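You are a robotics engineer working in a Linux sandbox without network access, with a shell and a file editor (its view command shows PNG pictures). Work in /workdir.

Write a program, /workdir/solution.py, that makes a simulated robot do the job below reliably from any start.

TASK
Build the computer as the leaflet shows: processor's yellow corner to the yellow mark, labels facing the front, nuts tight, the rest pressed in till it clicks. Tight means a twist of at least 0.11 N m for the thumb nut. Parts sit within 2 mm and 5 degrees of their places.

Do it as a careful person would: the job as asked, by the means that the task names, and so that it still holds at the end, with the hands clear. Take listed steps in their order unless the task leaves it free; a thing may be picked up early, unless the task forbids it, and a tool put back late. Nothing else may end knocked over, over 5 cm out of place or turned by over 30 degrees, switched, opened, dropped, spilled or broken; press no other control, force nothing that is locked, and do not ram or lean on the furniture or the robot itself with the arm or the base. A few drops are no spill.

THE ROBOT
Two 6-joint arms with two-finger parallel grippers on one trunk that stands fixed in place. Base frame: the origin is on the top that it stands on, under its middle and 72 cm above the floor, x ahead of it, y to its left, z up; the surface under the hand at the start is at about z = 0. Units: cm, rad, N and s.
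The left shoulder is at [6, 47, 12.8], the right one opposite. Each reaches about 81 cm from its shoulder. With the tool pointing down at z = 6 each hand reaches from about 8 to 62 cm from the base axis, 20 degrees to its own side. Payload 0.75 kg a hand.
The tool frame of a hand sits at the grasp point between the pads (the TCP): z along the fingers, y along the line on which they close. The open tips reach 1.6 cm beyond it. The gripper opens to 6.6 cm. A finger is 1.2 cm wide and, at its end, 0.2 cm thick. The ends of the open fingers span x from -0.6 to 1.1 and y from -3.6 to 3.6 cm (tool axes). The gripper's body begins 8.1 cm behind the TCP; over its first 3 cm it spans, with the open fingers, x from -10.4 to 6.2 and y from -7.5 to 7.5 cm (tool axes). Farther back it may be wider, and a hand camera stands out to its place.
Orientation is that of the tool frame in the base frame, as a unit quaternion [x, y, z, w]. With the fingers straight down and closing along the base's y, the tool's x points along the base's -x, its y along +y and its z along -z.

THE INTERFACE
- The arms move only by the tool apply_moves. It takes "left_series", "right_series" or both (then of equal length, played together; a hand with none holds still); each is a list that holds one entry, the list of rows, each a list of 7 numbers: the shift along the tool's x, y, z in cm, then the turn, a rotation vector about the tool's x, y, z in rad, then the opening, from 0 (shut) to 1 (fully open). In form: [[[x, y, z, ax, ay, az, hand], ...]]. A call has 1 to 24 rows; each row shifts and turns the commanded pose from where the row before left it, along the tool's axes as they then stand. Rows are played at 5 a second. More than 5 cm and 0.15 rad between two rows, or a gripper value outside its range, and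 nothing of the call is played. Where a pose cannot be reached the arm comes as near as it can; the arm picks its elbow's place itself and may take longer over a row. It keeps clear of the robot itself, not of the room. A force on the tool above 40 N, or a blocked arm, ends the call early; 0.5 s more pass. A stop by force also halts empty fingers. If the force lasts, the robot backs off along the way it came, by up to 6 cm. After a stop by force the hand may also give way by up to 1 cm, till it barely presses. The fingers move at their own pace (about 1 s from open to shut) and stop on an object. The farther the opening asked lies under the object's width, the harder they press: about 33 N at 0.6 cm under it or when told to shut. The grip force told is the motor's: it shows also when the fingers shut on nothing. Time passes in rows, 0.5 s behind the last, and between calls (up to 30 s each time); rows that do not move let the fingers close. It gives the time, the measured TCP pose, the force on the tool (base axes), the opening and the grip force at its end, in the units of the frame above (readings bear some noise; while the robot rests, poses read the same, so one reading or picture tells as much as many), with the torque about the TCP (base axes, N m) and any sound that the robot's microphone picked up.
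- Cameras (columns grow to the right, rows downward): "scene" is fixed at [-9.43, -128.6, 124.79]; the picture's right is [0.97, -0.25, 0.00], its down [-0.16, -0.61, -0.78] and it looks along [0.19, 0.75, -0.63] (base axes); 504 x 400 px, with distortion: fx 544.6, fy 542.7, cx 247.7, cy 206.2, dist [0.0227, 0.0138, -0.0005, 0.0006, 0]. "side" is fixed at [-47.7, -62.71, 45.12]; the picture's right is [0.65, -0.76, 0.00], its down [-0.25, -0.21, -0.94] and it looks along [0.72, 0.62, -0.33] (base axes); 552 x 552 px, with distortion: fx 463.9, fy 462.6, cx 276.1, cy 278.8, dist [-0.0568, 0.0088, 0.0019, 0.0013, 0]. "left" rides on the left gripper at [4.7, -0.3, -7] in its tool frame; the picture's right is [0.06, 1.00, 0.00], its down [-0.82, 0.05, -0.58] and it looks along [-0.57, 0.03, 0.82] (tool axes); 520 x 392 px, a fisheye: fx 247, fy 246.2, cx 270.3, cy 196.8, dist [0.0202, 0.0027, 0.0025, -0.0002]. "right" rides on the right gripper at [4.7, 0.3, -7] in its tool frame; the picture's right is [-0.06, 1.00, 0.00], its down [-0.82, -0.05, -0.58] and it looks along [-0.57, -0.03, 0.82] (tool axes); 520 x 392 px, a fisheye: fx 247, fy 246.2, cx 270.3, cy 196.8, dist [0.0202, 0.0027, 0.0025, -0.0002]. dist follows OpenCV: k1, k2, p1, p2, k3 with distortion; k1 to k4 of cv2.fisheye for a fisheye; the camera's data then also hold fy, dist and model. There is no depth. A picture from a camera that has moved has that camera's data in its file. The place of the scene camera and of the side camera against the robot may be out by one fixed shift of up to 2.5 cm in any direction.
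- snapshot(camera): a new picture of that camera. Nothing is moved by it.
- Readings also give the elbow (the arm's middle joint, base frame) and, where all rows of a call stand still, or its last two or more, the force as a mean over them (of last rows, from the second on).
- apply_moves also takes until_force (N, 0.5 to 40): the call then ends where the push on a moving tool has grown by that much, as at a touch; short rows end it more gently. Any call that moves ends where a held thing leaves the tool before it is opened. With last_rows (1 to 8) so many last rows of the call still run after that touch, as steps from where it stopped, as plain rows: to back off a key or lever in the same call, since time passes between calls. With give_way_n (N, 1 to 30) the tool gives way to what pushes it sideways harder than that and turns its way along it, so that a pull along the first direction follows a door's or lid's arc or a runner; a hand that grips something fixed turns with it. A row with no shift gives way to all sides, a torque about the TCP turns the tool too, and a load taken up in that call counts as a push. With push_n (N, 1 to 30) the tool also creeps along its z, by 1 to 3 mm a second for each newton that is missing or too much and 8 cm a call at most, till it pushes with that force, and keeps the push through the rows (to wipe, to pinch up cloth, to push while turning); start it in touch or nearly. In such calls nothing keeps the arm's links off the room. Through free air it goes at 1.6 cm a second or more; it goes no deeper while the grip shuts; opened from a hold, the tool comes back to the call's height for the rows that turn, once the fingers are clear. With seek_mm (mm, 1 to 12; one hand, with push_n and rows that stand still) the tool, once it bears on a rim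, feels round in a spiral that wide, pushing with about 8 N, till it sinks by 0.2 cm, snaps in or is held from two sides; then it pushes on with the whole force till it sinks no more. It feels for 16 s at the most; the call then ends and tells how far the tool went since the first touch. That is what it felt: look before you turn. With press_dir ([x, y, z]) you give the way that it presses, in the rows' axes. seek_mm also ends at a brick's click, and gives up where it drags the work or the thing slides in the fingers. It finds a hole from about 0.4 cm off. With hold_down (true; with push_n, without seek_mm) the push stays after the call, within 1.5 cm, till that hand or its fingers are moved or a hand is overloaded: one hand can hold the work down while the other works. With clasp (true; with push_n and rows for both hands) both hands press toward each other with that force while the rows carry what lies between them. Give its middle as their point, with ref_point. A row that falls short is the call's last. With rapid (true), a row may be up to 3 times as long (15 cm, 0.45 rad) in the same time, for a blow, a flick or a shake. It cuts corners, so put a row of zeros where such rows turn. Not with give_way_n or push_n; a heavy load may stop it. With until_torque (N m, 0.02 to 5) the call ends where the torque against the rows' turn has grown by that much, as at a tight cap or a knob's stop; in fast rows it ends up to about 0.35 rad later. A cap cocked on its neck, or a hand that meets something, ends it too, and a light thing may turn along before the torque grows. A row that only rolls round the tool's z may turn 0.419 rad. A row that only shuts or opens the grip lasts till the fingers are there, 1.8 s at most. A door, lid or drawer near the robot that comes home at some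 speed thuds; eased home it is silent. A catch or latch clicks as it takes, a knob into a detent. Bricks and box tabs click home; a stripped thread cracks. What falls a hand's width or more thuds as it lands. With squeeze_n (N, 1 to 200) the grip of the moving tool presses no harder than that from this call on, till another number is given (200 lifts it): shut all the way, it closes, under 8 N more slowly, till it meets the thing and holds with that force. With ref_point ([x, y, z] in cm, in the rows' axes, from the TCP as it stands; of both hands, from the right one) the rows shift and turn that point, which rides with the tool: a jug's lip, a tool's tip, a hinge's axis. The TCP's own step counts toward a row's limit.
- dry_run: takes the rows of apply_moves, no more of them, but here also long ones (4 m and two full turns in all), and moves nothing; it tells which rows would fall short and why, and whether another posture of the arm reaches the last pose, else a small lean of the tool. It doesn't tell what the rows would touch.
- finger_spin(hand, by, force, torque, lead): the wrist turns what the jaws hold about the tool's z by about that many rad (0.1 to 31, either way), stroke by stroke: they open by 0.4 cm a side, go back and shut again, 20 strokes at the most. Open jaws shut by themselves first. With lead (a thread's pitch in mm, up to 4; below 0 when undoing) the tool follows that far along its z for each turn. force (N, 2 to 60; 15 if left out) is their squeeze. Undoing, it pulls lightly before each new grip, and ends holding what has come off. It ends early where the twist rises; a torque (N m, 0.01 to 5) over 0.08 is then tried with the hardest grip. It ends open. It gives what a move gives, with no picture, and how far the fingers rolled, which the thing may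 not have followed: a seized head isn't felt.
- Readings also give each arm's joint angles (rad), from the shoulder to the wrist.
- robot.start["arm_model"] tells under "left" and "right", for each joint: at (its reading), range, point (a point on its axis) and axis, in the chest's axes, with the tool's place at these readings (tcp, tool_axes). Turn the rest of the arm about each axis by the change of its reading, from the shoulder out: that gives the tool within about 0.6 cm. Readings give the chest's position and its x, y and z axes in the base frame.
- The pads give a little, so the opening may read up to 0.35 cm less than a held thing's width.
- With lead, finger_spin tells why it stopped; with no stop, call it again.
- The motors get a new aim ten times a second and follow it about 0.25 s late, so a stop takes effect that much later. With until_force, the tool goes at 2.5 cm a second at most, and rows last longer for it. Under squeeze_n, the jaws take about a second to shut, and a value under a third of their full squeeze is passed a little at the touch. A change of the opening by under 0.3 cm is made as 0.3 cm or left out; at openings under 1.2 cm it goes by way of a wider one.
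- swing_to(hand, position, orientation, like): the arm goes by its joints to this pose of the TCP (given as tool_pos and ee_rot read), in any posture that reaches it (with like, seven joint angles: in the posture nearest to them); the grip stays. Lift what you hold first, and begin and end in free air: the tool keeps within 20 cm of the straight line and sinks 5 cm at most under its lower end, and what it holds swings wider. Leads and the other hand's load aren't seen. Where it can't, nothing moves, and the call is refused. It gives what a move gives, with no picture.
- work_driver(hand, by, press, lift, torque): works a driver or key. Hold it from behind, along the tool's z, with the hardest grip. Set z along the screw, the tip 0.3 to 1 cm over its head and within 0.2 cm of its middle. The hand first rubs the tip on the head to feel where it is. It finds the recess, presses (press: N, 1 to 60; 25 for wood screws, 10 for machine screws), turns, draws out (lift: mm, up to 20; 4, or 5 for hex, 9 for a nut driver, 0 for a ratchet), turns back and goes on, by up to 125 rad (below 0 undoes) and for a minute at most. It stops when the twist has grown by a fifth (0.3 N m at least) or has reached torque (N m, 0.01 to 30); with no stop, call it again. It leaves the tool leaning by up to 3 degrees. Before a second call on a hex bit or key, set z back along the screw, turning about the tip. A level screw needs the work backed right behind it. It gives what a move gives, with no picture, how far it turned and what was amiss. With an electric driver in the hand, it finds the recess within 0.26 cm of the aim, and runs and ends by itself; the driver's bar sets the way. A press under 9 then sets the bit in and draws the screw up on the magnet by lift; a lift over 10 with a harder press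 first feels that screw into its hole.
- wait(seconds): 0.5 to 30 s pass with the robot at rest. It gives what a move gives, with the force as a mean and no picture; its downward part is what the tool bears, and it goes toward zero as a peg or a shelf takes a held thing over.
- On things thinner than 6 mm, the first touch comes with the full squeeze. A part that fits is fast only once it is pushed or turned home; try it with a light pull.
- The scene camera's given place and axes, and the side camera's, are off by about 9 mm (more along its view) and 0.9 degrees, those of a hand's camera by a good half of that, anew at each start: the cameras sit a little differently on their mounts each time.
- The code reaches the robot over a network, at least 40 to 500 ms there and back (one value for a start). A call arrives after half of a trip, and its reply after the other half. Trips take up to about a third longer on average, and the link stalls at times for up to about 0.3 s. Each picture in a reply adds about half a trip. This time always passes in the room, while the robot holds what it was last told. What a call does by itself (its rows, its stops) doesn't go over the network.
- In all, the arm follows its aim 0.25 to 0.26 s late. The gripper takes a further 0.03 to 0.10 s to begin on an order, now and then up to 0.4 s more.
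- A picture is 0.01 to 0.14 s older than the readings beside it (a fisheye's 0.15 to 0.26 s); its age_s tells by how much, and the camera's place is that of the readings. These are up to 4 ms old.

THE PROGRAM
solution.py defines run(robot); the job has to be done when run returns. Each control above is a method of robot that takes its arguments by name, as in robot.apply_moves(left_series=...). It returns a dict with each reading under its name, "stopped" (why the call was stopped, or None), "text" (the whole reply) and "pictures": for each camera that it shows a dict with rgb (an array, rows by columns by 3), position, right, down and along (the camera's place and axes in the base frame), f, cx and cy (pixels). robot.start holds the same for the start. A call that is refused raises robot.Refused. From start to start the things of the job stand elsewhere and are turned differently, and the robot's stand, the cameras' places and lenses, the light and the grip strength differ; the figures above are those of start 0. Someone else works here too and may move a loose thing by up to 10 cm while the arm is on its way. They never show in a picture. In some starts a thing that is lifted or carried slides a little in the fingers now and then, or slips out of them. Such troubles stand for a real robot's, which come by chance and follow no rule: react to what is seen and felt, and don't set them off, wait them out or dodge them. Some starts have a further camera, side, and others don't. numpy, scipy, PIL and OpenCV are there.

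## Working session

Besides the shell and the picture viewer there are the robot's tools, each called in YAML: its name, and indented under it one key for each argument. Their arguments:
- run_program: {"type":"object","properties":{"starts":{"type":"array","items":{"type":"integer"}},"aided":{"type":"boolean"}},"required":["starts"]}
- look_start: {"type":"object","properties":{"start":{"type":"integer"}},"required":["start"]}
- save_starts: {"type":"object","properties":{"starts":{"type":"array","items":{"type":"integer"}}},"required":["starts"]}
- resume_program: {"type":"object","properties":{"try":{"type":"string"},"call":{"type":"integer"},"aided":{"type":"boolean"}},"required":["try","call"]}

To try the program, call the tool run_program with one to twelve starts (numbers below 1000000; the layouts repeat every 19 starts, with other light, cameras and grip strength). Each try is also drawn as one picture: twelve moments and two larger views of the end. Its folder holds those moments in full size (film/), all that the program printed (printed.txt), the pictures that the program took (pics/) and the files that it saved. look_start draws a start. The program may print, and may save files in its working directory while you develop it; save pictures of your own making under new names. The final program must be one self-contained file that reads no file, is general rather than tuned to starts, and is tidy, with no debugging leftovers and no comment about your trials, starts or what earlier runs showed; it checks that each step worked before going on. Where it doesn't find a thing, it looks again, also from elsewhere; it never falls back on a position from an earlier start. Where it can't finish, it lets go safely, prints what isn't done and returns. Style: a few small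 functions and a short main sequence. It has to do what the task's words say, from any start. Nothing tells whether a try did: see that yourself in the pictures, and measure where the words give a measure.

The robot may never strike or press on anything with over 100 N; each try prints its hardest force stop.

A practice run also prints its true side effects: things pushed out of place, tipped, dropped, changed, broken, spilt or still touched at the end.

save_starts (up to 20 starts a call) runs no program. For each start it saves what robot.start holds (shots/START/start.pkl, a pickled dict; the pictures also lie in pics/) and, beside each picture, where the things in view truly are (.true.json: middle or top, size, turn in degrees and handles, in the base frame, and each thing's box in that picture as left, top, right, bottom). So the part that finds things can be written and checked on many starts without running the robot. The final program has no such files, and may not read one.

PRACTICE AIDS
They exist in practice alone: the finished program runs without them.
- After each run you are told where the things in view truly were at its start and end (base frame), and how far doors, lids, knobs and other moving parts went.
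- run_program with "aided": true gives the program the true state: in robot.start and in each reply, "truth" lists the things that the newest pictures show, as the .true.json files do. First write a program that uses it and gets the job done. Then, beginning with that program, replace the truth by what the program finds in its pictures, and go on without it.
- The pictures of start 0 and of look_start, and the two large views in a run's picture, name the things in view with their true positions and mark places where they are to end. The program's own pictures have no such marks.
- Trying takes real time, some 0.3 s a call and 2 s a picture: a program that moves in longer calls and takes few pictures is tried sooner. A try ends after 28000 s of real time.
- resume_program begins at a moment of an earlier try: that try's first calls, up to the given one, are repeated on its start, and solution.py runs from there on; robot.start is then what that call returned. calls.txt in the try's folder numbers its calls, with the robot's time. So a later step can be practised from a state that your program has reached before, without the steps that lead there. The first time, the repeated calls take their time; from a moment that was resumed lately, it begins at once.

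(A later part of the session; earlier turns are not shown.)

View /workdir/runs/065_start114/film.png

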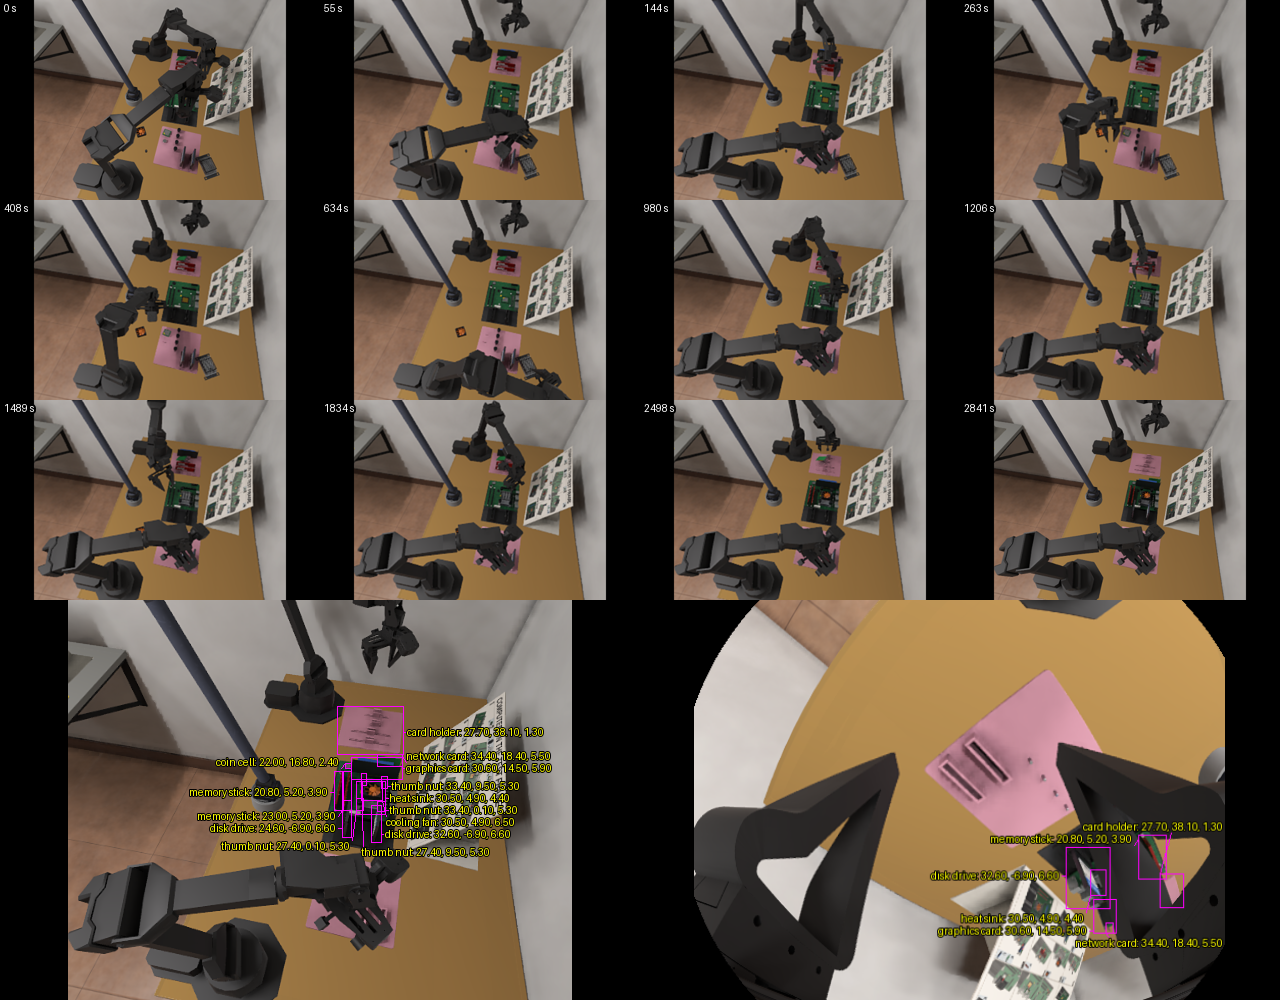

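```bash
cd /workdir; cat dev/whole.py dev/ex.py dev/lg.sh dev/st.py dev/t14.py; cat src/arm.py
```

```text
import sys; sys.path.insert(0,'/workdir/dev')
from ex import *
def run(robot): go(robot)
from hook import *
from work import *
import ck,traceback,re,builtins,os
np.set_printoptions(linewidth=250,suppress=True,precision=2)
PLAIN=re.compile(r'^(t:|left|right|chest|stops so)')
def extra(text): return ' '.join(l[:400] for l in text.split('\n') if l and not PLAIN.match(l))
CUR=[0];COUNT={}
class Cap(Exception): pass
LIMIT=dict(troubles=5,minutes=40);T0=time.time()
def MARK(cell,tag):
    name=f'{tag}{CUR[0]}';COUNT[name]=COUNT.get(name,0)+1;name+='abcdefghijklmnopqrstuvwxyz'[COUNT[name]-1].replace('a','')
    note(f'@{name} {len(cell.robot.log)+cell.robot.base}');ck.save(cell,name,last=getattr(cell,'last',None),part=cell.parts[CUR[0]])
    if tag=='trouble' and (COUNT[f'{tag}{CUR[0]}']>=LIMIT['troubles'] or time.time()-T0>60*LIMIT['minutes']): raise Cap(name)
builtins.MARK=MARK;builtins.CUR=CUR
def begin(robot,path=None,base=0):
    r=Spy(robot);r.base=base
    if path: 
        cell,more=ck.restore('/workdir/runs/'+path+'.ck',r)
        was=[a.read for a in cell.arms]
        for a in cell.arms: a.take(robot.start);a.clicked=a.lost=False
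        for p in cell.parts: p.__dict__={**dict(proofs=[],tried=[],presses=0,attempts=0,turned=0),**p.__dict__}
        print('replay off',[np.abs(a.read-q).max().round(3) for a,q in zip(cell.arms,was)])
    else: cell=Cell(r);more={}
    return r,cell,more
def go(robot,path=None,base=0,ks=range(15),first=None):
    r,cell,more=begin(robot,path,base);t=time.time()
    try:
        if not path: print('unseen',[p.name for p in survey(cell)]);ck.save(cell,'survey')
        if first: first(r,cell,more)
        for g in ((0,1),(2,),(3,),(4,5,6,7),(8,),(9,10),(11,12),(13,14)):
            step=[cell.parts[k] for k in g if k in ks]
            while step:
                try: build(cell,step)
                except (Trouble,Cap) as e:
                    k=CUR[0];print('FAILED',k,e);MARK(cell,'end');recover(cell);retire(cell);step.remove(cell.parts[k])
                    if k in(2,3) or time.time()-T0>60*LIMIT['minutes'] or any(a.load for a in cell.arms): raise Cap('end')
        retire(cell)
    except Cap as e: print('CAPPED at',e)
    except Exception: traceback.print_exc(limit=-3,file=sys.stdout);MARK(cell,'end')
    finally: r.save();print('real',round(time.time()-t))
#!/bin/bash
# usage: lg.sh run [from-pattern]
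grep -v "carrier\|refined\|merits\|^@\|    held" /workdir/runs/$1/log.txt | sed -n "/${2:-.}/,\$p" | sed 's/  */ /g' | cut -c1-${3:-200}
from hook import *
import numpy as np,re
D=pickle.load(open('/workdir/runs/'+sys.argv[1]+'/data.pkl','rb'))
PLAIN=re.compile(r'^(t:|left|right|chest|stops so)')
for i,(n,k,r) in enumerate(D['log']):
    if r.get('stopped') and 'torque' not in r['stopped'] or 'seek_mm' in k:
        s='left' if 'left_series' in k else 'right'
        print(i+1,s,' '.join(l[:300] for l in r['text'].split('\n') if l and not PLAIN.match(l)),r[s+'_tool_pos'],r[s+'_joint angles'],r[s+'_elbow'],r[s+'_contact_force'])
from lab import *
np.set_printoptions(linewidth=250,suppress=True,precision=2)
D=pickle.load(open('/workdir/runs/'+sys.argv[1]+'/data.pkl','rb'));a,b=map(int,sys.argv[2:4]);s=sys.argv[4]
for i in range(a,b):
    n,k,r=D['log'][i-1]
    if 't' not in r: continue
    rows=np.array(k.get(s+'_series',[[[0]*7]])[0]);J=np.array(r[s+'_joint angles'])
    print(i,len(rows),rows.sum(0)[[0,1,2,5]],''.join(a[0] for a in k if 'series' not in a),np.array(r[s+'_tool_pos']),(J[[1,3,5]]*1e3).round().astype(int),np.array(r[s+'_contact_force']).round().astype(int),r[s+'_wrist_torque'][2],r[s+'_grip_width'],(r['stopped'] or '')[14:60])
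from geo import *


# ---------------------------------------------------------------- the arms

JOINT_LOW = np.array([-3.0, -1.75, 0.4, -2.9, 0.25, -2.95])
JOINT_HIGH = np.array([3.0, 1.18, 2.9, 2.9, 2.12, 2.95])
STIFFNESS = np.array([200.0, 280.0, 300.0, 30.0, 60.0, 20.0])   # N m / rad
FRICTION = np.array([4.0, 4.6, 6.3, 2.0, 3.0, 4.0]) * 1e-3      # rad by which an unloaded joint trails its aim
ELBOW_KINK, FULL_WIDTH = 0.196, 6.6


class Trouble(Exception):
    """A step did not work out."""


class Lens:
    """A hand's fisheye camera."""

    def __init__(self, picture):
        self.focus, self.scale, self.centre = picture["f"], (picture["f"], picture["fy"]), (picture["cx"], picture["cy"])
        self.bend, self.size = [*picture["dist"][::-1], 1], np.array(picture["rgb"].shape[1::-1])

    def project(self, points):
        off = np.hypot(points[..., :1], points[..., 1:2]) + 1e-9
        angle = np.arctan2(off, points[..., 2:])
        return (points[..., :2] * (angle * np.polyval(self.bend, angle ** 2) / off) * self.scale + self.centre).astype(np.float32)

    def rays(self, pixels):
        flat = (pixels - self.centre) / self.scale
        off = angle = np.linalg.norm(flat, axis=-1, keepdims=True) + 1e-9
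        for _ in range(5):
            angle = off / np.polyval(self.bend, angle ** 2)
        return np.concatenate([flat * np.sin(angle) / off, np.cos(angle)], -1)

    def inside(self, pixels, margin=3):
        lit = np.linalg.norm(pixels - self.centre, axis=-1) < 1.06 * self.focus - margin
        return lit & np.all((pixels > margin) & (pixels < self.size - 1 - margin), -1)


class Arm:
    """One arm. Its joints are the readings plus offsets that the hand's camera calibrates."""

    def __init__(self, robot, side):
        self.robot, self.side = robot, side
        model = robot.start["arm_model"][side]
        points = np.array(model["point"] + [model["tcp"]]) + robot.start["chest position"]
        self.root = points[1]
        self.links = [np.linalg.norm(points[a] - points[b]) for a, b in ((1, 3), (3, 5), (5, 7))]
        self.offset, self.footing, self.mount_error = Guess(0.035), Guess(0.5, 0.5, 0.2, 1e-6, 1e-6, 1e-6), Guess(0.3, 0.012)
        self.lean, self.opening, self.gain = np.zeros(6), 1.0, np.ones(3, np.float32)
        self.clicked = self.lost = False
        self.take(robot.start)
        self.aim, self.bias, self.trim = self.read + self.sag(self.read), np.zeros(6), np.eye(4)
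        camera = robot.start["pictures"][side]
        axes = Rotation.from_matrix(np.array([camera[k] for k in ("right", "down", "along")]).T).as_matrix()
        self.mount, self.lens, self.load = inv(self.tool) @ pose(axes, camera["position"]), Lens(camera), None

    def take(self, reply):
        self.reply = reply
        tool = pose(Rotation.from_quat(reply[self.side + "_ee_rot"]).as_matrix(), reply[self.side + "_tool_pos"])
        self.read = self.ik(shift(*self.footing.value[:3]) @ tool, 0.9999)
        self.width = reply[self.side + "_grip_width"]

    @property
    def shoulder(self):
        return self.root + self.footing.value[:3]

    @property
    def joints(self):
        return self.read + self.offset.value

    @property
    def tool(self):
        return self.fk(self.joints)

    def frames(self, q):
        """Tool pose, a point on each joint's axis, and the axes."""
        base = rot(2, q[..., 0])
        upper = base @ rot(1, q[..., 1] - np.pi / 2 + ELBOW_KINK)
        fore = base @ rot(1, q[..., 1] + q[..., 2] - np.pi / 2)
        rolled = fore @ rot(0, q[..., 3])
        hand = rolled @ rot(1, q[..., 4]) @ rot(0, q[..., 5]) @ rot(1, np.pi / 2)
        elbow = self.shoulder + self.links[0] * upper[..., 0]
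        wrist = elbow + self.links[1] * fore[..., 0]
        shoulder = np.broadcast_to(self.shoulder, elbow.shape)
        return (pose(hand, wrist + self.links[2] * hand[..., 2]),
                np.stack([shoulder, shoulder, elbow, wrist, wrist, wrist], -2),
                np.stack([base[..., 2], base[..., 1], base[..., 1], fore[..., 0], rolled[..., 1], hand[..., 2]], -2))

    def fk(self, q):
        return self.frames(q)[0]

    def jacobian(self, q, point=None):
        tool, points, axes = self.frames(q)
        return np.r_[np.cross(axes, (tool[:3, 3] if point is None else point) - points).T, axes.T]

    def ik(self, tool, stretch=np.inf):
        """Joints for tool poses (nan where out of reach, unless the elbow's stretch is limited), with the elbow up and the wrist not flipped."""
        upper, fore, hand = self.links
        wrist = tool[..., :3, 3] - hand * tool[..., :3, 2] - self.shoulder
        reach, flat = np.linalg.norm(wrist, axis=-1), np.hypot(wrist[..., 0], wrist[..., 1])
        with np.errstate(invalid="ignore"):
            bend = np.arccos(np.minimum((reach ** 2 - upper ** 2 - fore ** 2) / (2 * upper * fore), stretch))
        rise = np.arctan2(wrist[..., 2], flat) + np.arctan2(fore * np.sin(bend), upper + fore * np.cos(bend))
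        swing = np.arctan2(wrist[..., 1], wrist[..., 0])
        rest = np.swapaxes(rot(2, swing) @ rot(1, bend - rise), -1, -2) @ tool[..., :3, :3] @ rot(1, -np.pi / 2)
        return np.stack([swing, np.pi / 2 - ELBOW_KINK - rise, bend + ELBOW_KINK,
                         np.arctan2(rest[..., 1, 0], -rest[..., 2, 0]), np.arccos(np.clip(rest[..., 0, 0], -1, 1)),
                         np.arctan2(rest[..., 0, 1], rest[..., 0, 2])], -1)

    def reaches(self, q):
        read = q - self.offset.value
        return np.all((read > JOINT_LOW) & (read < JOINT_HIGH), -1)

    def sag(self, q):
        points = self.frames(q)[1]
        out = np.linalg.norm((points[3] - points[[0, 2]])[:, :2], axis=1)
        return np.array([0, -4.0e-4 * out[0], -2.0e-4 * out[1], 0, 0, 0])

    def friction(self, q):
        return FRICTION - 0.45 * self.sag(q)

    def effort(self):
        """By how much (rad) the joints' aims lead them, gravity aside, as told by the force that is reckoned at the wrist."""
        return -self.jacobian(self.read, self.frames(self.read)[1][3])[:3].T @ self.reply[self.side + "_contact_force"] / 100 / STIFFNESS

    def scatter(self, q):
        """By how much (rad) the joints' aims vary from one command to the next; most where the arm is stretched."""
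        return 0.07 * np.linalg.norm(np.linalg.pinv(self.jacobian(q))[:, :3], axis=1)

    def rows(self, aims):
        rows = []
        for a, b in itertools.pairwise(aims):
            for count in itertools.count(1):
                poses = self.fk(np.linspace(a, b, count + 1))
                steps = np.array([to_twist(m) for m in inv(poses[:-1]) @ poses[1:]])
                if np.linalg.norm(steps[:, :3], axis=1).max() < 4.5 and np.linalg.norm(steps[:, 3:], axis=1).max() < 0.145:
                    break
            rows += [[float(v) for v in step] + [float(self.opening)] for step in steps]
        return rows

    def play(self, rows, **options):
        for i in range(0, len(rows), 24):
            self.take(self.robot.apply_moves(**{self.side + "_series": [rows[i:i + 24]]}, **options))
            for sound in re.findall("snap|click|pop", "".join(re.findall("^heard.*", self.reply["text"], re.M))):
                self.clicked = sound != "pop"
                sound == "pop" and note('    POP')  # dbg
            self.lost |= "left the tool" in (self.reply["stopped"] or "")
            if self.reply["stopped"] or "out of reach" in self.reply["text"]:
                'torque grew' in self.reply['text'] or note('    ##', [l[:230] for l in self.reply['text'].splitlines() if 'out of reach' in l or 'stopped' in l], self.tool[:3, 3], self.read)  # dbg
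                self.aim, self.bias = self.read + self.sag(self.read) + self.effort(), np.zeros(6)
                return False
        return True

    def follow(self, path, push=None, **options):
        """Takes the joints along path, leading each by what gravity and friction hold back.

        Where the tool may touch something, push is the force (N) that it is to exert.
        """
        if not np.all(np.isfinite(path)):
            raise Trouble(f"the {self.side} arm cannot reach that far")
        q, lean, aims = self.read, self.lean, [self.aim]
        extra = 0 if push is None else self.jacobian(path[-1])[:3].T @ push / 100 / STIFFNESS
        for goal in np.asarray(path) - self.offset.value:
            way = np.sign(goal - q)
            lean = lean + way * np.clip(0.9 - lean * way, 0, None) * np.clip(np.abs(goal - q) / 1.2e-3 - 0.25, 0, 1)
            q = goal
            aims.append(q + self.sag(q) + self.bias + lean * self.friction(q) + extra)
        self.aim = aims[-1]
        played = self.play(self.rows(aims + aims[-1:]), **options)
        lag = self.aim - self.read - self.sag(self.read) - self.bias - extra
        self.lean = np.clip(lag / self.friction(q), -1, 1)
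        push is None and apart(self.tool, self.fk(path[-1]))[0] > 1.2 and note('    ## off', self.side, (self.tool - self.fk(path[-1]))[:3, 3], self.bias * 1000)  # dbg
        if played and push is None:
            self.bias = self.bias + (lag - self.lean * self.friction(q)) / (1 + (self.scatter(path[-1]) / 0.006) ** 2)
        return played

    def relax(self, weight=0):
        """Takes back any push but for a weight (N), and stays."""
        self.lean = np.zeros(6)
        self.follow([self.joints], -weight * Z)

    def roll(self, angle, step=0.4, rest=0, **options):
        """Turns the last joint alone to an angle and rests for some rows; tells whether it got there."""
        count = int(abs(angle - self.aim[5]) / step) + 1
        row, self.aim = [0.0] * 5 + [float(angle - self.aim[5]) / count, float(self.opening)], np.r_[self.aim[:5], angle]
        return self.play([row] * count + [[0.0] * 6 + row[6:]] * rest, **options)

    def twist(self):
        """The torque (N m) that the tool exerts about its own axis."""
        return -np.dot(self.reply[self.side + "_wrist_torque"], self.tool[:3, 2])

    def grip(self, width, **options):
        """Moves the fingers, with the aim eased so that friction keeps the arm still meanwhile."""
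        aims = [self.aim] + [self.aim - 0.8 * self.lean * self.friction(self.read)] * 3
        self.aim, self.lean, self.opening = aims[-1], 0.2 * self.lean, min(width / FULL_WIDTH, 1.0)
        self.play(self.rows(aims), **options)

    def straight(self, goal, step=2.5, start=None):
        """Joints along the straight way to a tool pose."""
        start = self.tool if start is None else start
        far, angle = apart(start, goal)
        twist = to_twist(inv(start) @ goal)
        return self.ik(np.array([start @ from_twist(twist * part) for part in np.linspace(0, 1, int(max(far / step, angle / 8)) + 2)[1:]]))

    def line(self, goal, step=2.5, push=None):
        return self.follow(self.straight(goal, step), push)

    def swept(self, a, b, step=3.5):
        """Joints along an even turn of all joints."""
        coarse = self.fk(np.linspace(a, b, 6))[:, :3, 3]
        count = max(5 * np.linalg.norm(np.diff(coarse, axis=0), axis=1).max() / step, np.abs(b - a).max() / 0.12)
        return np.linspace(a, b, int(count) + 2)[1:]
```

```bash
cd /workdir; cp solution.py tmp/built063.py; cp dev/whole.py solution.py; sed -n 1688,1704p tmp/built063.py
```

```text
            if played and heights[-1] < 0.38:
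                return
            raise Trouble(f"the {arm.side} hand was held up")


def press_in(arm, home, most, aside=(0, 0)):
    """Presses down toward a tool pose, harder and harder, until there is a click or the fingers slip past it or aside.

    It begins by so much aside, and so draws what it touches to the middle.
    """
    force = 0
    while force <= most and not arm.clicked and (height := (arm.tool - home)[2, 3]) > -0.25:
        if force > 8 and np.hypot(*(arm.tool - home)[:2, 3]) > 0.35 + np.hypot(*aside) / 2:
            break
        played = arm.line(shift(*np.multiply(aside, force < 8), height - 0.15) @ home, push=-force * Z)
        force += 4 * (height - (arm.tool - home)[2, 3] < 0.1) if played else 99
    arm.relax(4 * arm.clicked)
```

run_program:
  starts: [102,103,105,106]

```text
start 102: the program ran to its end; ended at 2930 s after 1584 calls; force stops 1, the hardest at 40 N; side effects: none; picture: runs/066_start102/film.png
truly, at the start (base frame, cm): processor middle [28.1, -18.5, 1.5], turned -10.0 degrees; heat sink middle [48.9, -36.8, 1.8], turned -82.0 degrees; thumb nut middle [34.1, -16.4, 2.6], turned -90.0 degrees; thumb nut middle [34.1, -19.9, 2.6], turned -90.0 degrees; thumb nut middle [34.1, -23.4, 2.6], turned -90.0 degrees; thumb nut middle [34.2, -26.9, 2.6], turned -90.0 degrees; cooling fan middle [27.4, -32.3, 1.4], turned -166.0 degrees; memory stick middle [33.0, 29.6, 2.3], turned 3.0 degrees; memory stick middle [33.3, 25.1, 2.3], turned 3.0 degrees; graphics card middle [32.6, 39.7, 4.1], turned -87.0 degrees; network card middle [21.9, 51.5, 0.4], turned 71.0 degrees; disk drive middle [38.2, -30.9, 5.6], turned -90.0 degrees; disk drive middle [42.8, -30.8, 5.6], turned -90.0 degrees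; coin cell middle [28.0, -23.3, 1.5], turned -90.0 degrees; beeper middle [32.9, -40.9, 0.6], turned 145.0 degrees; parts holder middle [35.7, -24.9, 1.3], turned -90.0 degrees
truly, at the end (base frame, cm): processor middle [35.5, 4.4, 2.5], turned -91.0 degrees; heat sink middle [35.6, 4.6, 4.4], turned -91.0 degrees; thumb nut middle [38.5, 9.1, 5.3], turned -119.0 degrees; thumb nut middle [32.4, -0.2, 5.3], turned 151.0 degrees; thumb nut middle [32.5, 9.2, 5.3], turned 17.0 degrees; thumb nut middle [38.4, -0.3, 5.3], turned -70.0 degrees; cooling fan middle [35.6, 4.6, 6.5], turned -1.0 degrees; memory stick middle [25.9, 5.0, 3.9], turned -91.0 degrees; memory stick middle [28.0, 4.9, 3.9], turned -91.0 degrees; graphics card middle [35.8, 14.2, 5.9], turned -91.0 degrees; network card middle [39.6, 18.1, 5.5], turned -91.0 degrees; disk drive middle [29.5, -7.2, 6.6], turned -91.0 degrees; disk drive middle [37.5, -7.3, 6.6], turned -91.0 degrees; coin cell middle [27.2, 16.5, 2.4], turned -180.0 degrees; beeper middle [25.8, 13.6, 2.6], turned 101.0 degrees; card holder middle [32.7, 32.7, 1.3], turned -87.0 degrees
unseen []
heat sink: trying again, as the heat sink did not go in
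real 1532

start 103: the program ran to its end; ended at 2774 s after 1521 calls; force stops 0; side effects: none; picture: runs/066_start103/film.png
truly, at the start (base frame, cm): processor middle [25.8, -21.4, 1.5], turned -6.0 degrees; heat sink middle [60.6, -23.6, 1.7], turned 21.0 degrees; thumb nut middle [31.6, -19.0, 2.6], turned -86.0 degrees; thumb nut middle [31.9, -22.5, 2.6], turned -86.0 degrees; thumb nut middle [32.1, -26.0, 2.6], turned -86.0 degrees; thumb nut middle [33.7, -39.0, 1.0], turned -109.0 degrees; cooling fan middle [12.0, -20.3, 0.8], turned -61.0 degrees; memory stick middle [33.5, 31.1, 2.3], turned -1.0 degrees; memory stick middle [33.5, 26.6, 2.3], turned -1.0 degrees; graphics card middle [33.6, 41.2, 4.1], turned -91.0 degrees; network card middle [25.7, 48.4, 0.4], turned -4.0 degrees; disk drive middle [36.6, -33.2, 5.6], turned -86.0 degrees; disk drive middle [41.2, -32.9, 5.6], turned -86.0 degrees; coin cell middle [26.0, -26.2, 1.5], turned -86.0 degrees; beeper middle [29.7, -34.7, 1.2], turned -166.0 degrees; mainboard frame middle [33.8, 4.0, 2.5], turned -90.0 degrees
truly, at the end (base frame, cm): processor middle [35.2, 5.0, 2.5], turned -91.0 degrees; heat sink middle [35.4, 5.0, 4.4], turned 89.0 degrees; thumb nut middle [38.3, 9.7, 5.3], turned -83.0 degrees; thumb nut middle [32.2, 0.3, 5.3], turned 135.0 degrees; thumb nut middle [32.3, 9.7, 5.3], turned 36.0 degrees; thumb nut middle [38.2, 0.3, 5.3], turned 21.0 degrees; cooling fan middle [35.4, 5.0, 6.5], turned 180.0 degrees; memory stick middle [25.6, 5.5, 3.9], turned -91.0 degrees; memory stick middle [27.8, 5.5, 3.9], turned -90.0 degrees; graphics card middle [35.6, 14.7, 5.9], turned -91.0 degrees; network card middle [39.3, 18.6, 5.5],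 turned -90.0 degrees; disk drive middle [29.3, -6.6, 6.6], turned -90.0 degrees; disk drive middle [37.3, -6.7, 6.6], turned -91.0 degrees; coin cell middle [27.0, 17.1, 2.4], turned 50.0 degrees; beeper middle [25.5, 14.1, 2.6], turned -167.0 degrees; card holder middle [33.4, 33.8, 1.3], turned -91.0 degrees
unseen []
coin cell: trying again, as the coin cell is not where it was
processor: trying again, as the right hand was held up
real 1457

start 105: the program ran to its end; ended at 3052 s after 1697 calls; force stops 0; side effects: none; picture: runs/066_start105/film.png
truly, at the start (base frame, cm): processor middle [30.9, -19.4, 1.5], turned -20.0 degrees; heat sink middle [52.6, -29.0, 1.8], turned -45.0 degrees; thumb nut middle [37.1, -18.5, 2.6], turned -100.0 degrees; thumb nut middle [36.5, -22.0, 2.6], turned -100.0 degrees; thumb nut middle [35.9, -25.4, 2.6], turned -100.0 degrees; thumb nut middle [32.9, -38.1, 1.0], turned -130.0 degrees; cooling fan middle [27.8, -31.7, 1.4], turned 151.0 degrees; memory stick middle [31.3, 36.2, 2.3], turned -33.0 degrees; memory stick middle [28.9, 32.4, 2.3], turned -33.0 degrees; graphics card middle [36.8, 44.7, 4.1], turned -123.0 degrees; network card middle [28.6, 42.2, 1.0], turned 158.0 degrees; disk drive middle [38.5, -33.5, 5.6], turned -100.0 degrees; disk drive middle [43.0, -34.4, 5.6], turned -100.0 degrees; coin cell middle [29.9, -24.1, 1.5], turned -100.0 degrees; beeper middle [13.7, -27.8, 0.6], turned 64.0 degrees; mainboard frame middle [33.8, 4.0, 2.5], turned -90.0 degrees
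truly, at the end (base frame, cm): processor middle [35.3, 5.0, 2.5], turned -90.0 degrees; heat sink middle [35.4, 5.1, 4.4], turned -90.0 degrees; thumb nut middle [38.3, 9.7, 5.3], turned -80.0 degrees; thumb nut middle [32.3, 0.3, 5.3], turned -9.0 degrees; thumb nut middle [32.3, 9.7, 5.3], turned 57.0 degrees; thumb nut middle [38.3, 0.3, 5.3], turned -4.0 degrees; cooling fan middle [35.4, 5.1, 6.5], turned 0.0 degrees; memory stick middle [25.7, 5.4, 3.9], turned -90.0 degrees; memory stick middle [27.9, 5.4, 3.9], turned -90.0 degrees; graphics card middle [35.6, 14.7, 5.9], turned -90.0 degrees; network card middle [39.3, 18.6, 5.5], turned -90.0 degrees; disk drive middle [29.5, -6.7, 6.6], turned -90.0 degrees; disk drive middle [37.5, -6.7, 6.6], turned -90.0 degrees; coin cell middle [27.0, 17.0, 2.4], turned 127.0 degrees; beeper middle [25.6, 14.0, 2.6], turned -100.0 degrees; card holder middle [32.7, 38.5, 1.3], turned -123.0 degrees
unseen []
coin cell: trying again, as the coin cell is not where it was
thumb nut: trying again, as the thumb nut did not go in
thumb nut: trying again, as the thumb nut did not go in
thumb nut: trying again, as the thumb nut did not go in
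thumb nut: trying again, as the thumb nut did not go in
real 1636

start 106: the program ran to its end; ended at 3894 s after 2064 calls; force stops 1, the hardest at 50 N; side effects: none; picture: runs/066_start106/film.png
truly, at the start (base frame, cm): processor middle [21.2, -18.5, 1.5], turned -11.0 degrees; heat sink middle [43.5, -27.0, 1.8], turned -63.0 degrees; thumb nut middle [27.3, -15.7, 1.5], turned -37.0 degrees; thumb nut middle [27.2, -20.2, 2.6], turned -91.0 degrees; thumb nut middle [27.1, -23.7, 2.6], turned -91.0 degrees; thumb nut middle [27.0, -27.2, 2.6], turned -91.0 degrees; cooling fan middle [10.3, 5.2, 0.8], turned -104.0 degrees; memory stick middle [31.7, 32.9, 2.3], turned -27.0 degrees; memory stick middle [29.7, 28.9, 2.3], turned -27.0 degrees; graphics card middle [36.2, 42.0, 4.1], turned -117.0 degrees; network card middle [30.8, 39.9, 2.9], turned -94.0 degrees; disk drive middle [30.9, -31.3, 5.6], turned -91.0 degrees; disk drive middle [35.5, -31.4, 5.6], turned -91.0 degrees; coin cell middle [21.0, -23.3, 1.5], turned -91.0 degrees; beeper middle [17.3, -42.0, 0.6], turned -127.0 degrees; mainboard frame middle [33.8, 4.0, 2.5], turned -90.0 degrees
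truly, at the end (base frame, cm): processor middle [35.2, 4.7, 2.5], turned -90.0 degrees; heat sink middle [35.3, 4.8, 4.4], turned -90.0 degrees; thumb nut middle [38.3, 9.4, 5.3], turned 20.0 degrees; thumb nut middle [32.2, 0.0, 5.3], turned 163.0 degrees; thumb nut middle [32.3, 9.4, 5.3], turned -8.0 degrees; thumb nut middle [38.2, 0.0, 5.3], turned -72.0 degrees; cooling fan middle [35.3, 4.8, 6.5], turned 0.0 degrees; memory stick middle [25.6, 5.1, 3.9], turned -90.0 degrees; memory stick middle [27.8, 5.1, 3.9], turned -90.0 degrees; graphics card middle [35.5, 14.4, 5.9], turned -90.0 degrees; network card middle [39.2, 18.3, 5.5], turned -90.0 degrees; disk drive middle [29.4, -7.0, 6.6], turned -90.0 degrees; disk drive middle [37.4, -7.0, 6.6], turned -90.0 degrees; coin cell middle [26.9, 16.7, 2.4], turned -92.0 degrees; beeper middle [16.9, -42.0, 0.6], turned -134.0 degrees; card holder middle [33.0, 35.2, 1.3], turned -116.0 degrees
unseen ['beeper']
beeper: trying again, as the beeper lies too tightly
beeper: trying again, as the beeper was not found
beeper: trying again, as the beeper was not found
beeper: trying again, as the beeper was not found
beeper: trying again, as no free way for the right arm
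FAILED 0 trouble0e
thumb nut: trying again, as the thumb nut did not go in
real 1990
```

```bash
cd /workdir; dev/lg.sh 066_start106 . 220 | head -70; grep -n "^@" runs/066_start106/log.txt | head -12; for r in 102 106; do grep -n -B6 "##.*force" runs/066_start$r/log.txt | cut -c1-330; done
```

```text
 dot [0.78 0.3 ] [ 0. -0. 1.]
!! the beeper lies too tightly ['', '']
coin cell r 3.1 tilt 0 relay
coin cell l 10.1 tilt 0 
 straddle -0.05 [0.02 0.02 0.21] 0N [ 0.09 -0.03 0.38] 4N [ 0.08 -0.02 0.39] 
 lined 2 [-0.06 -0.03 -0.05] [-0.4 0. 0. ]
 entered [-0.07 -0.02 0.31]
 0N [-0.1 -0.06 0.22] 4N [-0.08 -0.08 0.2 ] 8N [-0.12 -0.02 0.11] CLICK 
 dot [0.82 0.3 ] [0. 0. 1.]
 drag [ 5.8 -1.55 0. ] 1.3314073913938391 4.860381585989438 [-0.43 -0.25 -0.87]
 ## ['stopped in row 3 (right hand): the force on the tool passed its limit at 50 N (the readings are from after the stop); the commanded pose is now the measured one'] [ 17.78 -42.1 2.99] [ 0.45 -0.07 2.52 -0.03 1.22 2.
 dragged [-0.15 0.01 0.31] [-0.9, 0.4, 8.1]
 dragged [ 0.3 0.1 -0.23] [-7.6, -1.6, -0.1]
!! the beeper was not found ['', '']
!! the beeper was not found ['', '']
!! the beeper was not found ['', '']
 dot [0.81 0.3 ] [0. 0. 1.]
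beeper r 11.4 tilt 40 
!! no free way for the right arm ['', '']
processor r 0.0 tilt 0 relay
processor l 0.0 tilt 0 
 lined 3 [ 0.02 -0.07 0.01] [-0.2 -0.3 0.2]
 entered [0.04 0.08 0.05] 0N [0.05 0.06 0. ] 4N [ 0.01 0.05 -0.02] 
 seen [ 0.04 -0.01 1.18]
heat sink r 0.9 tilt 20 
 lined 2 [0.04 0.04 0.12] [ 0.1 -0.1 0.3]
 entered [0.03 0.01 0.83] 0N [ 0.11 -0.07 0.76] 4N [-0.1 -0.12 0.26] 4N [-0.08 -0.14 -0.02] 4N [ 0.01 -0.02 -0.05] 
 seen [ 0.04 -0.05 2.22]
thumb nut r 0.5 tilt 10 
 lined 2 [ 0.02 -0.02 -0.09] [0.2 0. 0.2]
 entered [-0.01 -0.01 0.44] 0N [-0.01 -0.01 0.44] 4N [-0.01 0. 0.44] 8N [-0. 0. 0.44] 
 lean 3.0 j3 0.75
 5.7 1.68 -0.06 11.4 1.68 -0.11 17.1 1.68 0.01 22.8 1.68 -0.01 28.5 1.68 0.11 34.2 1.68 -0.17 37.7* 1.65 -0.41 twists [0.12 0.14 0.12 0.1 0.12 0.16 0.19 0.14 0.13] 1.65
 twists [0.13 0.18 0.16 0.16 0.14 0.12 0.12 0.23 0.21] 1.65
thumb nut r 1.3 tilt 20 
 lined 2 [0.01 0.06 0.04] [0.5 0. 0.1]
 entered [-0.02 0.01 0.63] 0N [-0.02 0.01 0.65] 4N [0. 0.01 0.49] 4N [ 0. -0.02 0.49] 8N [ 0. -0. 0.48] 
!! the thumb nut did not go in ['', '']
thumb nut r 0.7 tilt 22 
 lined 2 [-0.01 0.03 0.11] [ 0.1 -0.1 0. ]
 entered [-0.02 -0.07 0.67] 0N [0.03 0.04 0.8 ] 4N [-0. 0.01 0.43] 4N [-0. -0. 0.43] 8N [-0. 0.03 0.42] 
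 lean 0.1 j3 1.45
 5.7 1.68 -0.15 11.4 1.68 -0.22 17.1 1.68 -0.11 22.7 1.65 -0.03 28.4 1.65 0.01 34.1 1.68 -0.00 38.1* 1.65 -0.03 twists [0.04 0.04 0.09 0.06 0.09 0.08 0.11 0.13 0.14] 1.65
 twists [0.12 0.03 0.15 0.15 0.18 0.19 0.15 0.1 0.12] 1.65
thumb nut r 0.1 tilt 0 
 lined 1 [ 0.02 0.02 -0.1 ] [0.1 0.1 0.1]
 entered [-0.03 0.12 0.88] 0N [-0.06 -0.01 0.76] 0N [ 0.03 -0.06 0.51] 0N [-0.03 -0.02 0.43] 4N [-0.04 -0.03 0.42] 8N [-0.04 -0.02 0.42] 
 lean 3.0 j3 1.06
 5.7 1.68 0.00 11.4 1.68 0.05 17.0 1.68 0.11 22.7 1.68 0.03 28.4 1.68 0.06 34.1 1.68 0.13 38.1* 1.68 0.23 twists [0.08 0.08 0.09 0.16 0.14 0.17 0.16 0.13 0.07] 1.65
 twists [0.2 0.2 0.17 0.12 0.07 0.12 0.21 0.18 0.15] 1.68
thumb nut r 3.7 tilt 50 relay
 straddle 0.25 [ 0.05 0.04 -0.1 ] slid? False 25 82 67 87 [ 0.02 0.04 -0.47 0.01 -0.01 -0. ]
thumb nut l 0.2 tilt 10 
 lined 1 [ 0.02 0.05 -0.01] [-0.2 -0. 0.6]
 entered [-0.07 0.08 0.47] 0N [-0.06 0.07 0.48] 4N [-0.07 0.07 0.47] 8N [-0.06 0.07 0.47] 
 lean 0.0 j3 1.24
 5.7 1.68 -0.22 11.4 1.68 -0.33 17.0 1.68 0.02 22.7 1.68 -0.03 28.4 1.68 -0.05 34.1 1.65 -0.05 38.1* 1.65 -0.05 twists [0.07 0.16 0.1 0.2 0.23 0.19 0.17 0.16 0.18] 1.65
 twists [0.21 0.16 0.08 0.04 0.18 0.15 0.18 0.08 0.11] 1.65
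fan l 2.4 tilt 10 
 lined 2 [-0.01 0.03 0.09] [-0.1 0.2 -0.1]
 entered [0.09 0.09 0.14] 0N [0.1 0.08 0.15] 4N [0.08 0.07 0.14] 8N [0.09 0.05 0.13] 12N [0.08 0.05 0.12] 16N [0.11 0.05 0.15] 20N [0.09 0.08 0.15] 24N [0.11 0.05 0.07] CLICK 
memory stick l 0.0 tilt 0 
 lined 3 [0.05 0.02 0.11] [ 1. 0.1 -0.1]
 entered [0.15 0.04 1.11] entered [-0.16 0.03 1.16] entered [-0. 0.02 1.08] 0N [0.01 0.02 1.07] 4N [0.06 0.02 0.98] 8N [0.13 0.04 0.75] 8N [0.11 0.05 0.65] 8N [0.12 0.05 0.65] 12N [0.12 0.03 0.6 ] 16N [0.11 0. 0.56] 20N 
 entered [ 0.09 -0.01 0.7 ] 0N [0.03 0.04 0.77] 4N [0.03 0.03 0.78] 8N [ 0.07 -0.03 0.67] 8N [ 0.06 -0.02 0.64] 12N [0.05 0. 0.62] 16N [-0.01 0.02 0.18] CLICK 
memory stick l 0.4 tilt 0 
 lined 3 [ 0.03 -0.06 0.12] [-0.1 -0.1 0.1]
 entered [-0.08 0.07 1.06] 0N [-0.14 0.04 0.91] 0N [-0.12 0.04 0.77] 0N [-0.1 0.03 0.68] 4N [-0.09 0.03 0.68] 8N [-0.05 0.01 0.56] 8N [-0.08 0.01 0.45] 8N [-0.08 0.01 0.45] 12N [-0.09 0.01 0.43] 16N [-0.09 0.01 0.41] 20N
 entered [-0.14 0.16 0.61] entered [ 0.14 -0.04 1.2 ] 0N [ 0.14 -0. 1.16] 4N [0.11 0.18 0.92] 4N [0.1 0.16 0.77] 4N [0.09 0.17 0.67] 8N [0.1 0.15 0.53] 8N [0.1 0.16 0.5 ] 12N [0.1 0.16 0.43] 16N [0.1 0.17 0.41] 20N [0.1 
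 entered [0.14 0.06 0.97] entered [-0.24 0.12 0.97] entered [0.04 0.07 0.95] 0N [0.05 0.12 0.87] 4N [0.04 0.1 0.67] 4N [0.03 0.11 0.57] 8N [0.05 0.12 0.52] 12N [0.06 0.18 0.41] 12N [0.06 0.17 0.41] 16N [0.06 0.17 0.41] 2
8:@trouble0 137
21:@over1 211
23:@let1 215
26:@in1 228
45:@trouble0b 352
56:@trouble0c 497
67:@trouble0d 636
82:@trouble0e 785
83:@end0 785
95:@over2 866
97:@let2 872
100:@in2 882
158-@let8 1077
159-    carrier board 568 0.71
160-  0N [0.04 0.03 0.19]    4N [0.04 0.03 0.19]    8N [0.04 0.05 0.19]    12N [0.05 0.05 0.19]    16N [0.05 0.05 0.19]    20N [0.05 0.06 0.18]    24N [0.06 0.06 0.18]    28N [0.06 0.06 0.18]    32N [0.06 0.06 0.18]  
161-    refined ['28/30', '24/36']
162-  seen [0.06 0.29 6.6 ]
163-    carrier board 575 0.74
164:  0N [0.3  0.05 0.24]    0N [0.32 0.02 0.21]    4N [0.32 0.03 0.21]    8N [0.25 0.09 0.25]    12N [0.23 0.09 0.24]    16N [0.23 0.1  0.23]    20N [0.23 0.12 0.2 ]    24N [0.24 0.14 0.2 ]    28N [0.24 0.14 0.2 ]      ## ['stopped in row 2 (left hand): the force on the tool passed its limit at 40 N (the readings are from after
25-  0N [-0.1  -0.06  0.22]    4N [-0.08 -0.08  0.2 ]    8N [-0.12 -0.02  0.11] CLICK 
26-@in1 228
27-    merits [22, 17, 30]
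28-    refined ['34/36', '32/33']
29-    dot [0.82 0.3 ] [0. 0. 1.]
30-    drag [ 5.8  -1.55  0.  ] 1.3314073913938391 4.860381585989438 [-0.43 -0.25 -0.87]
31:    ## ['stopped in row 3 (right hand): the force on the tool passed its limit at 50 N (the readings are from after the stop); the commanded pose is now the measured one'] [ 17.78 -42.1    2.99] [ 0.45 -0.07  2.52 -0.03  1.22  2.04]
```

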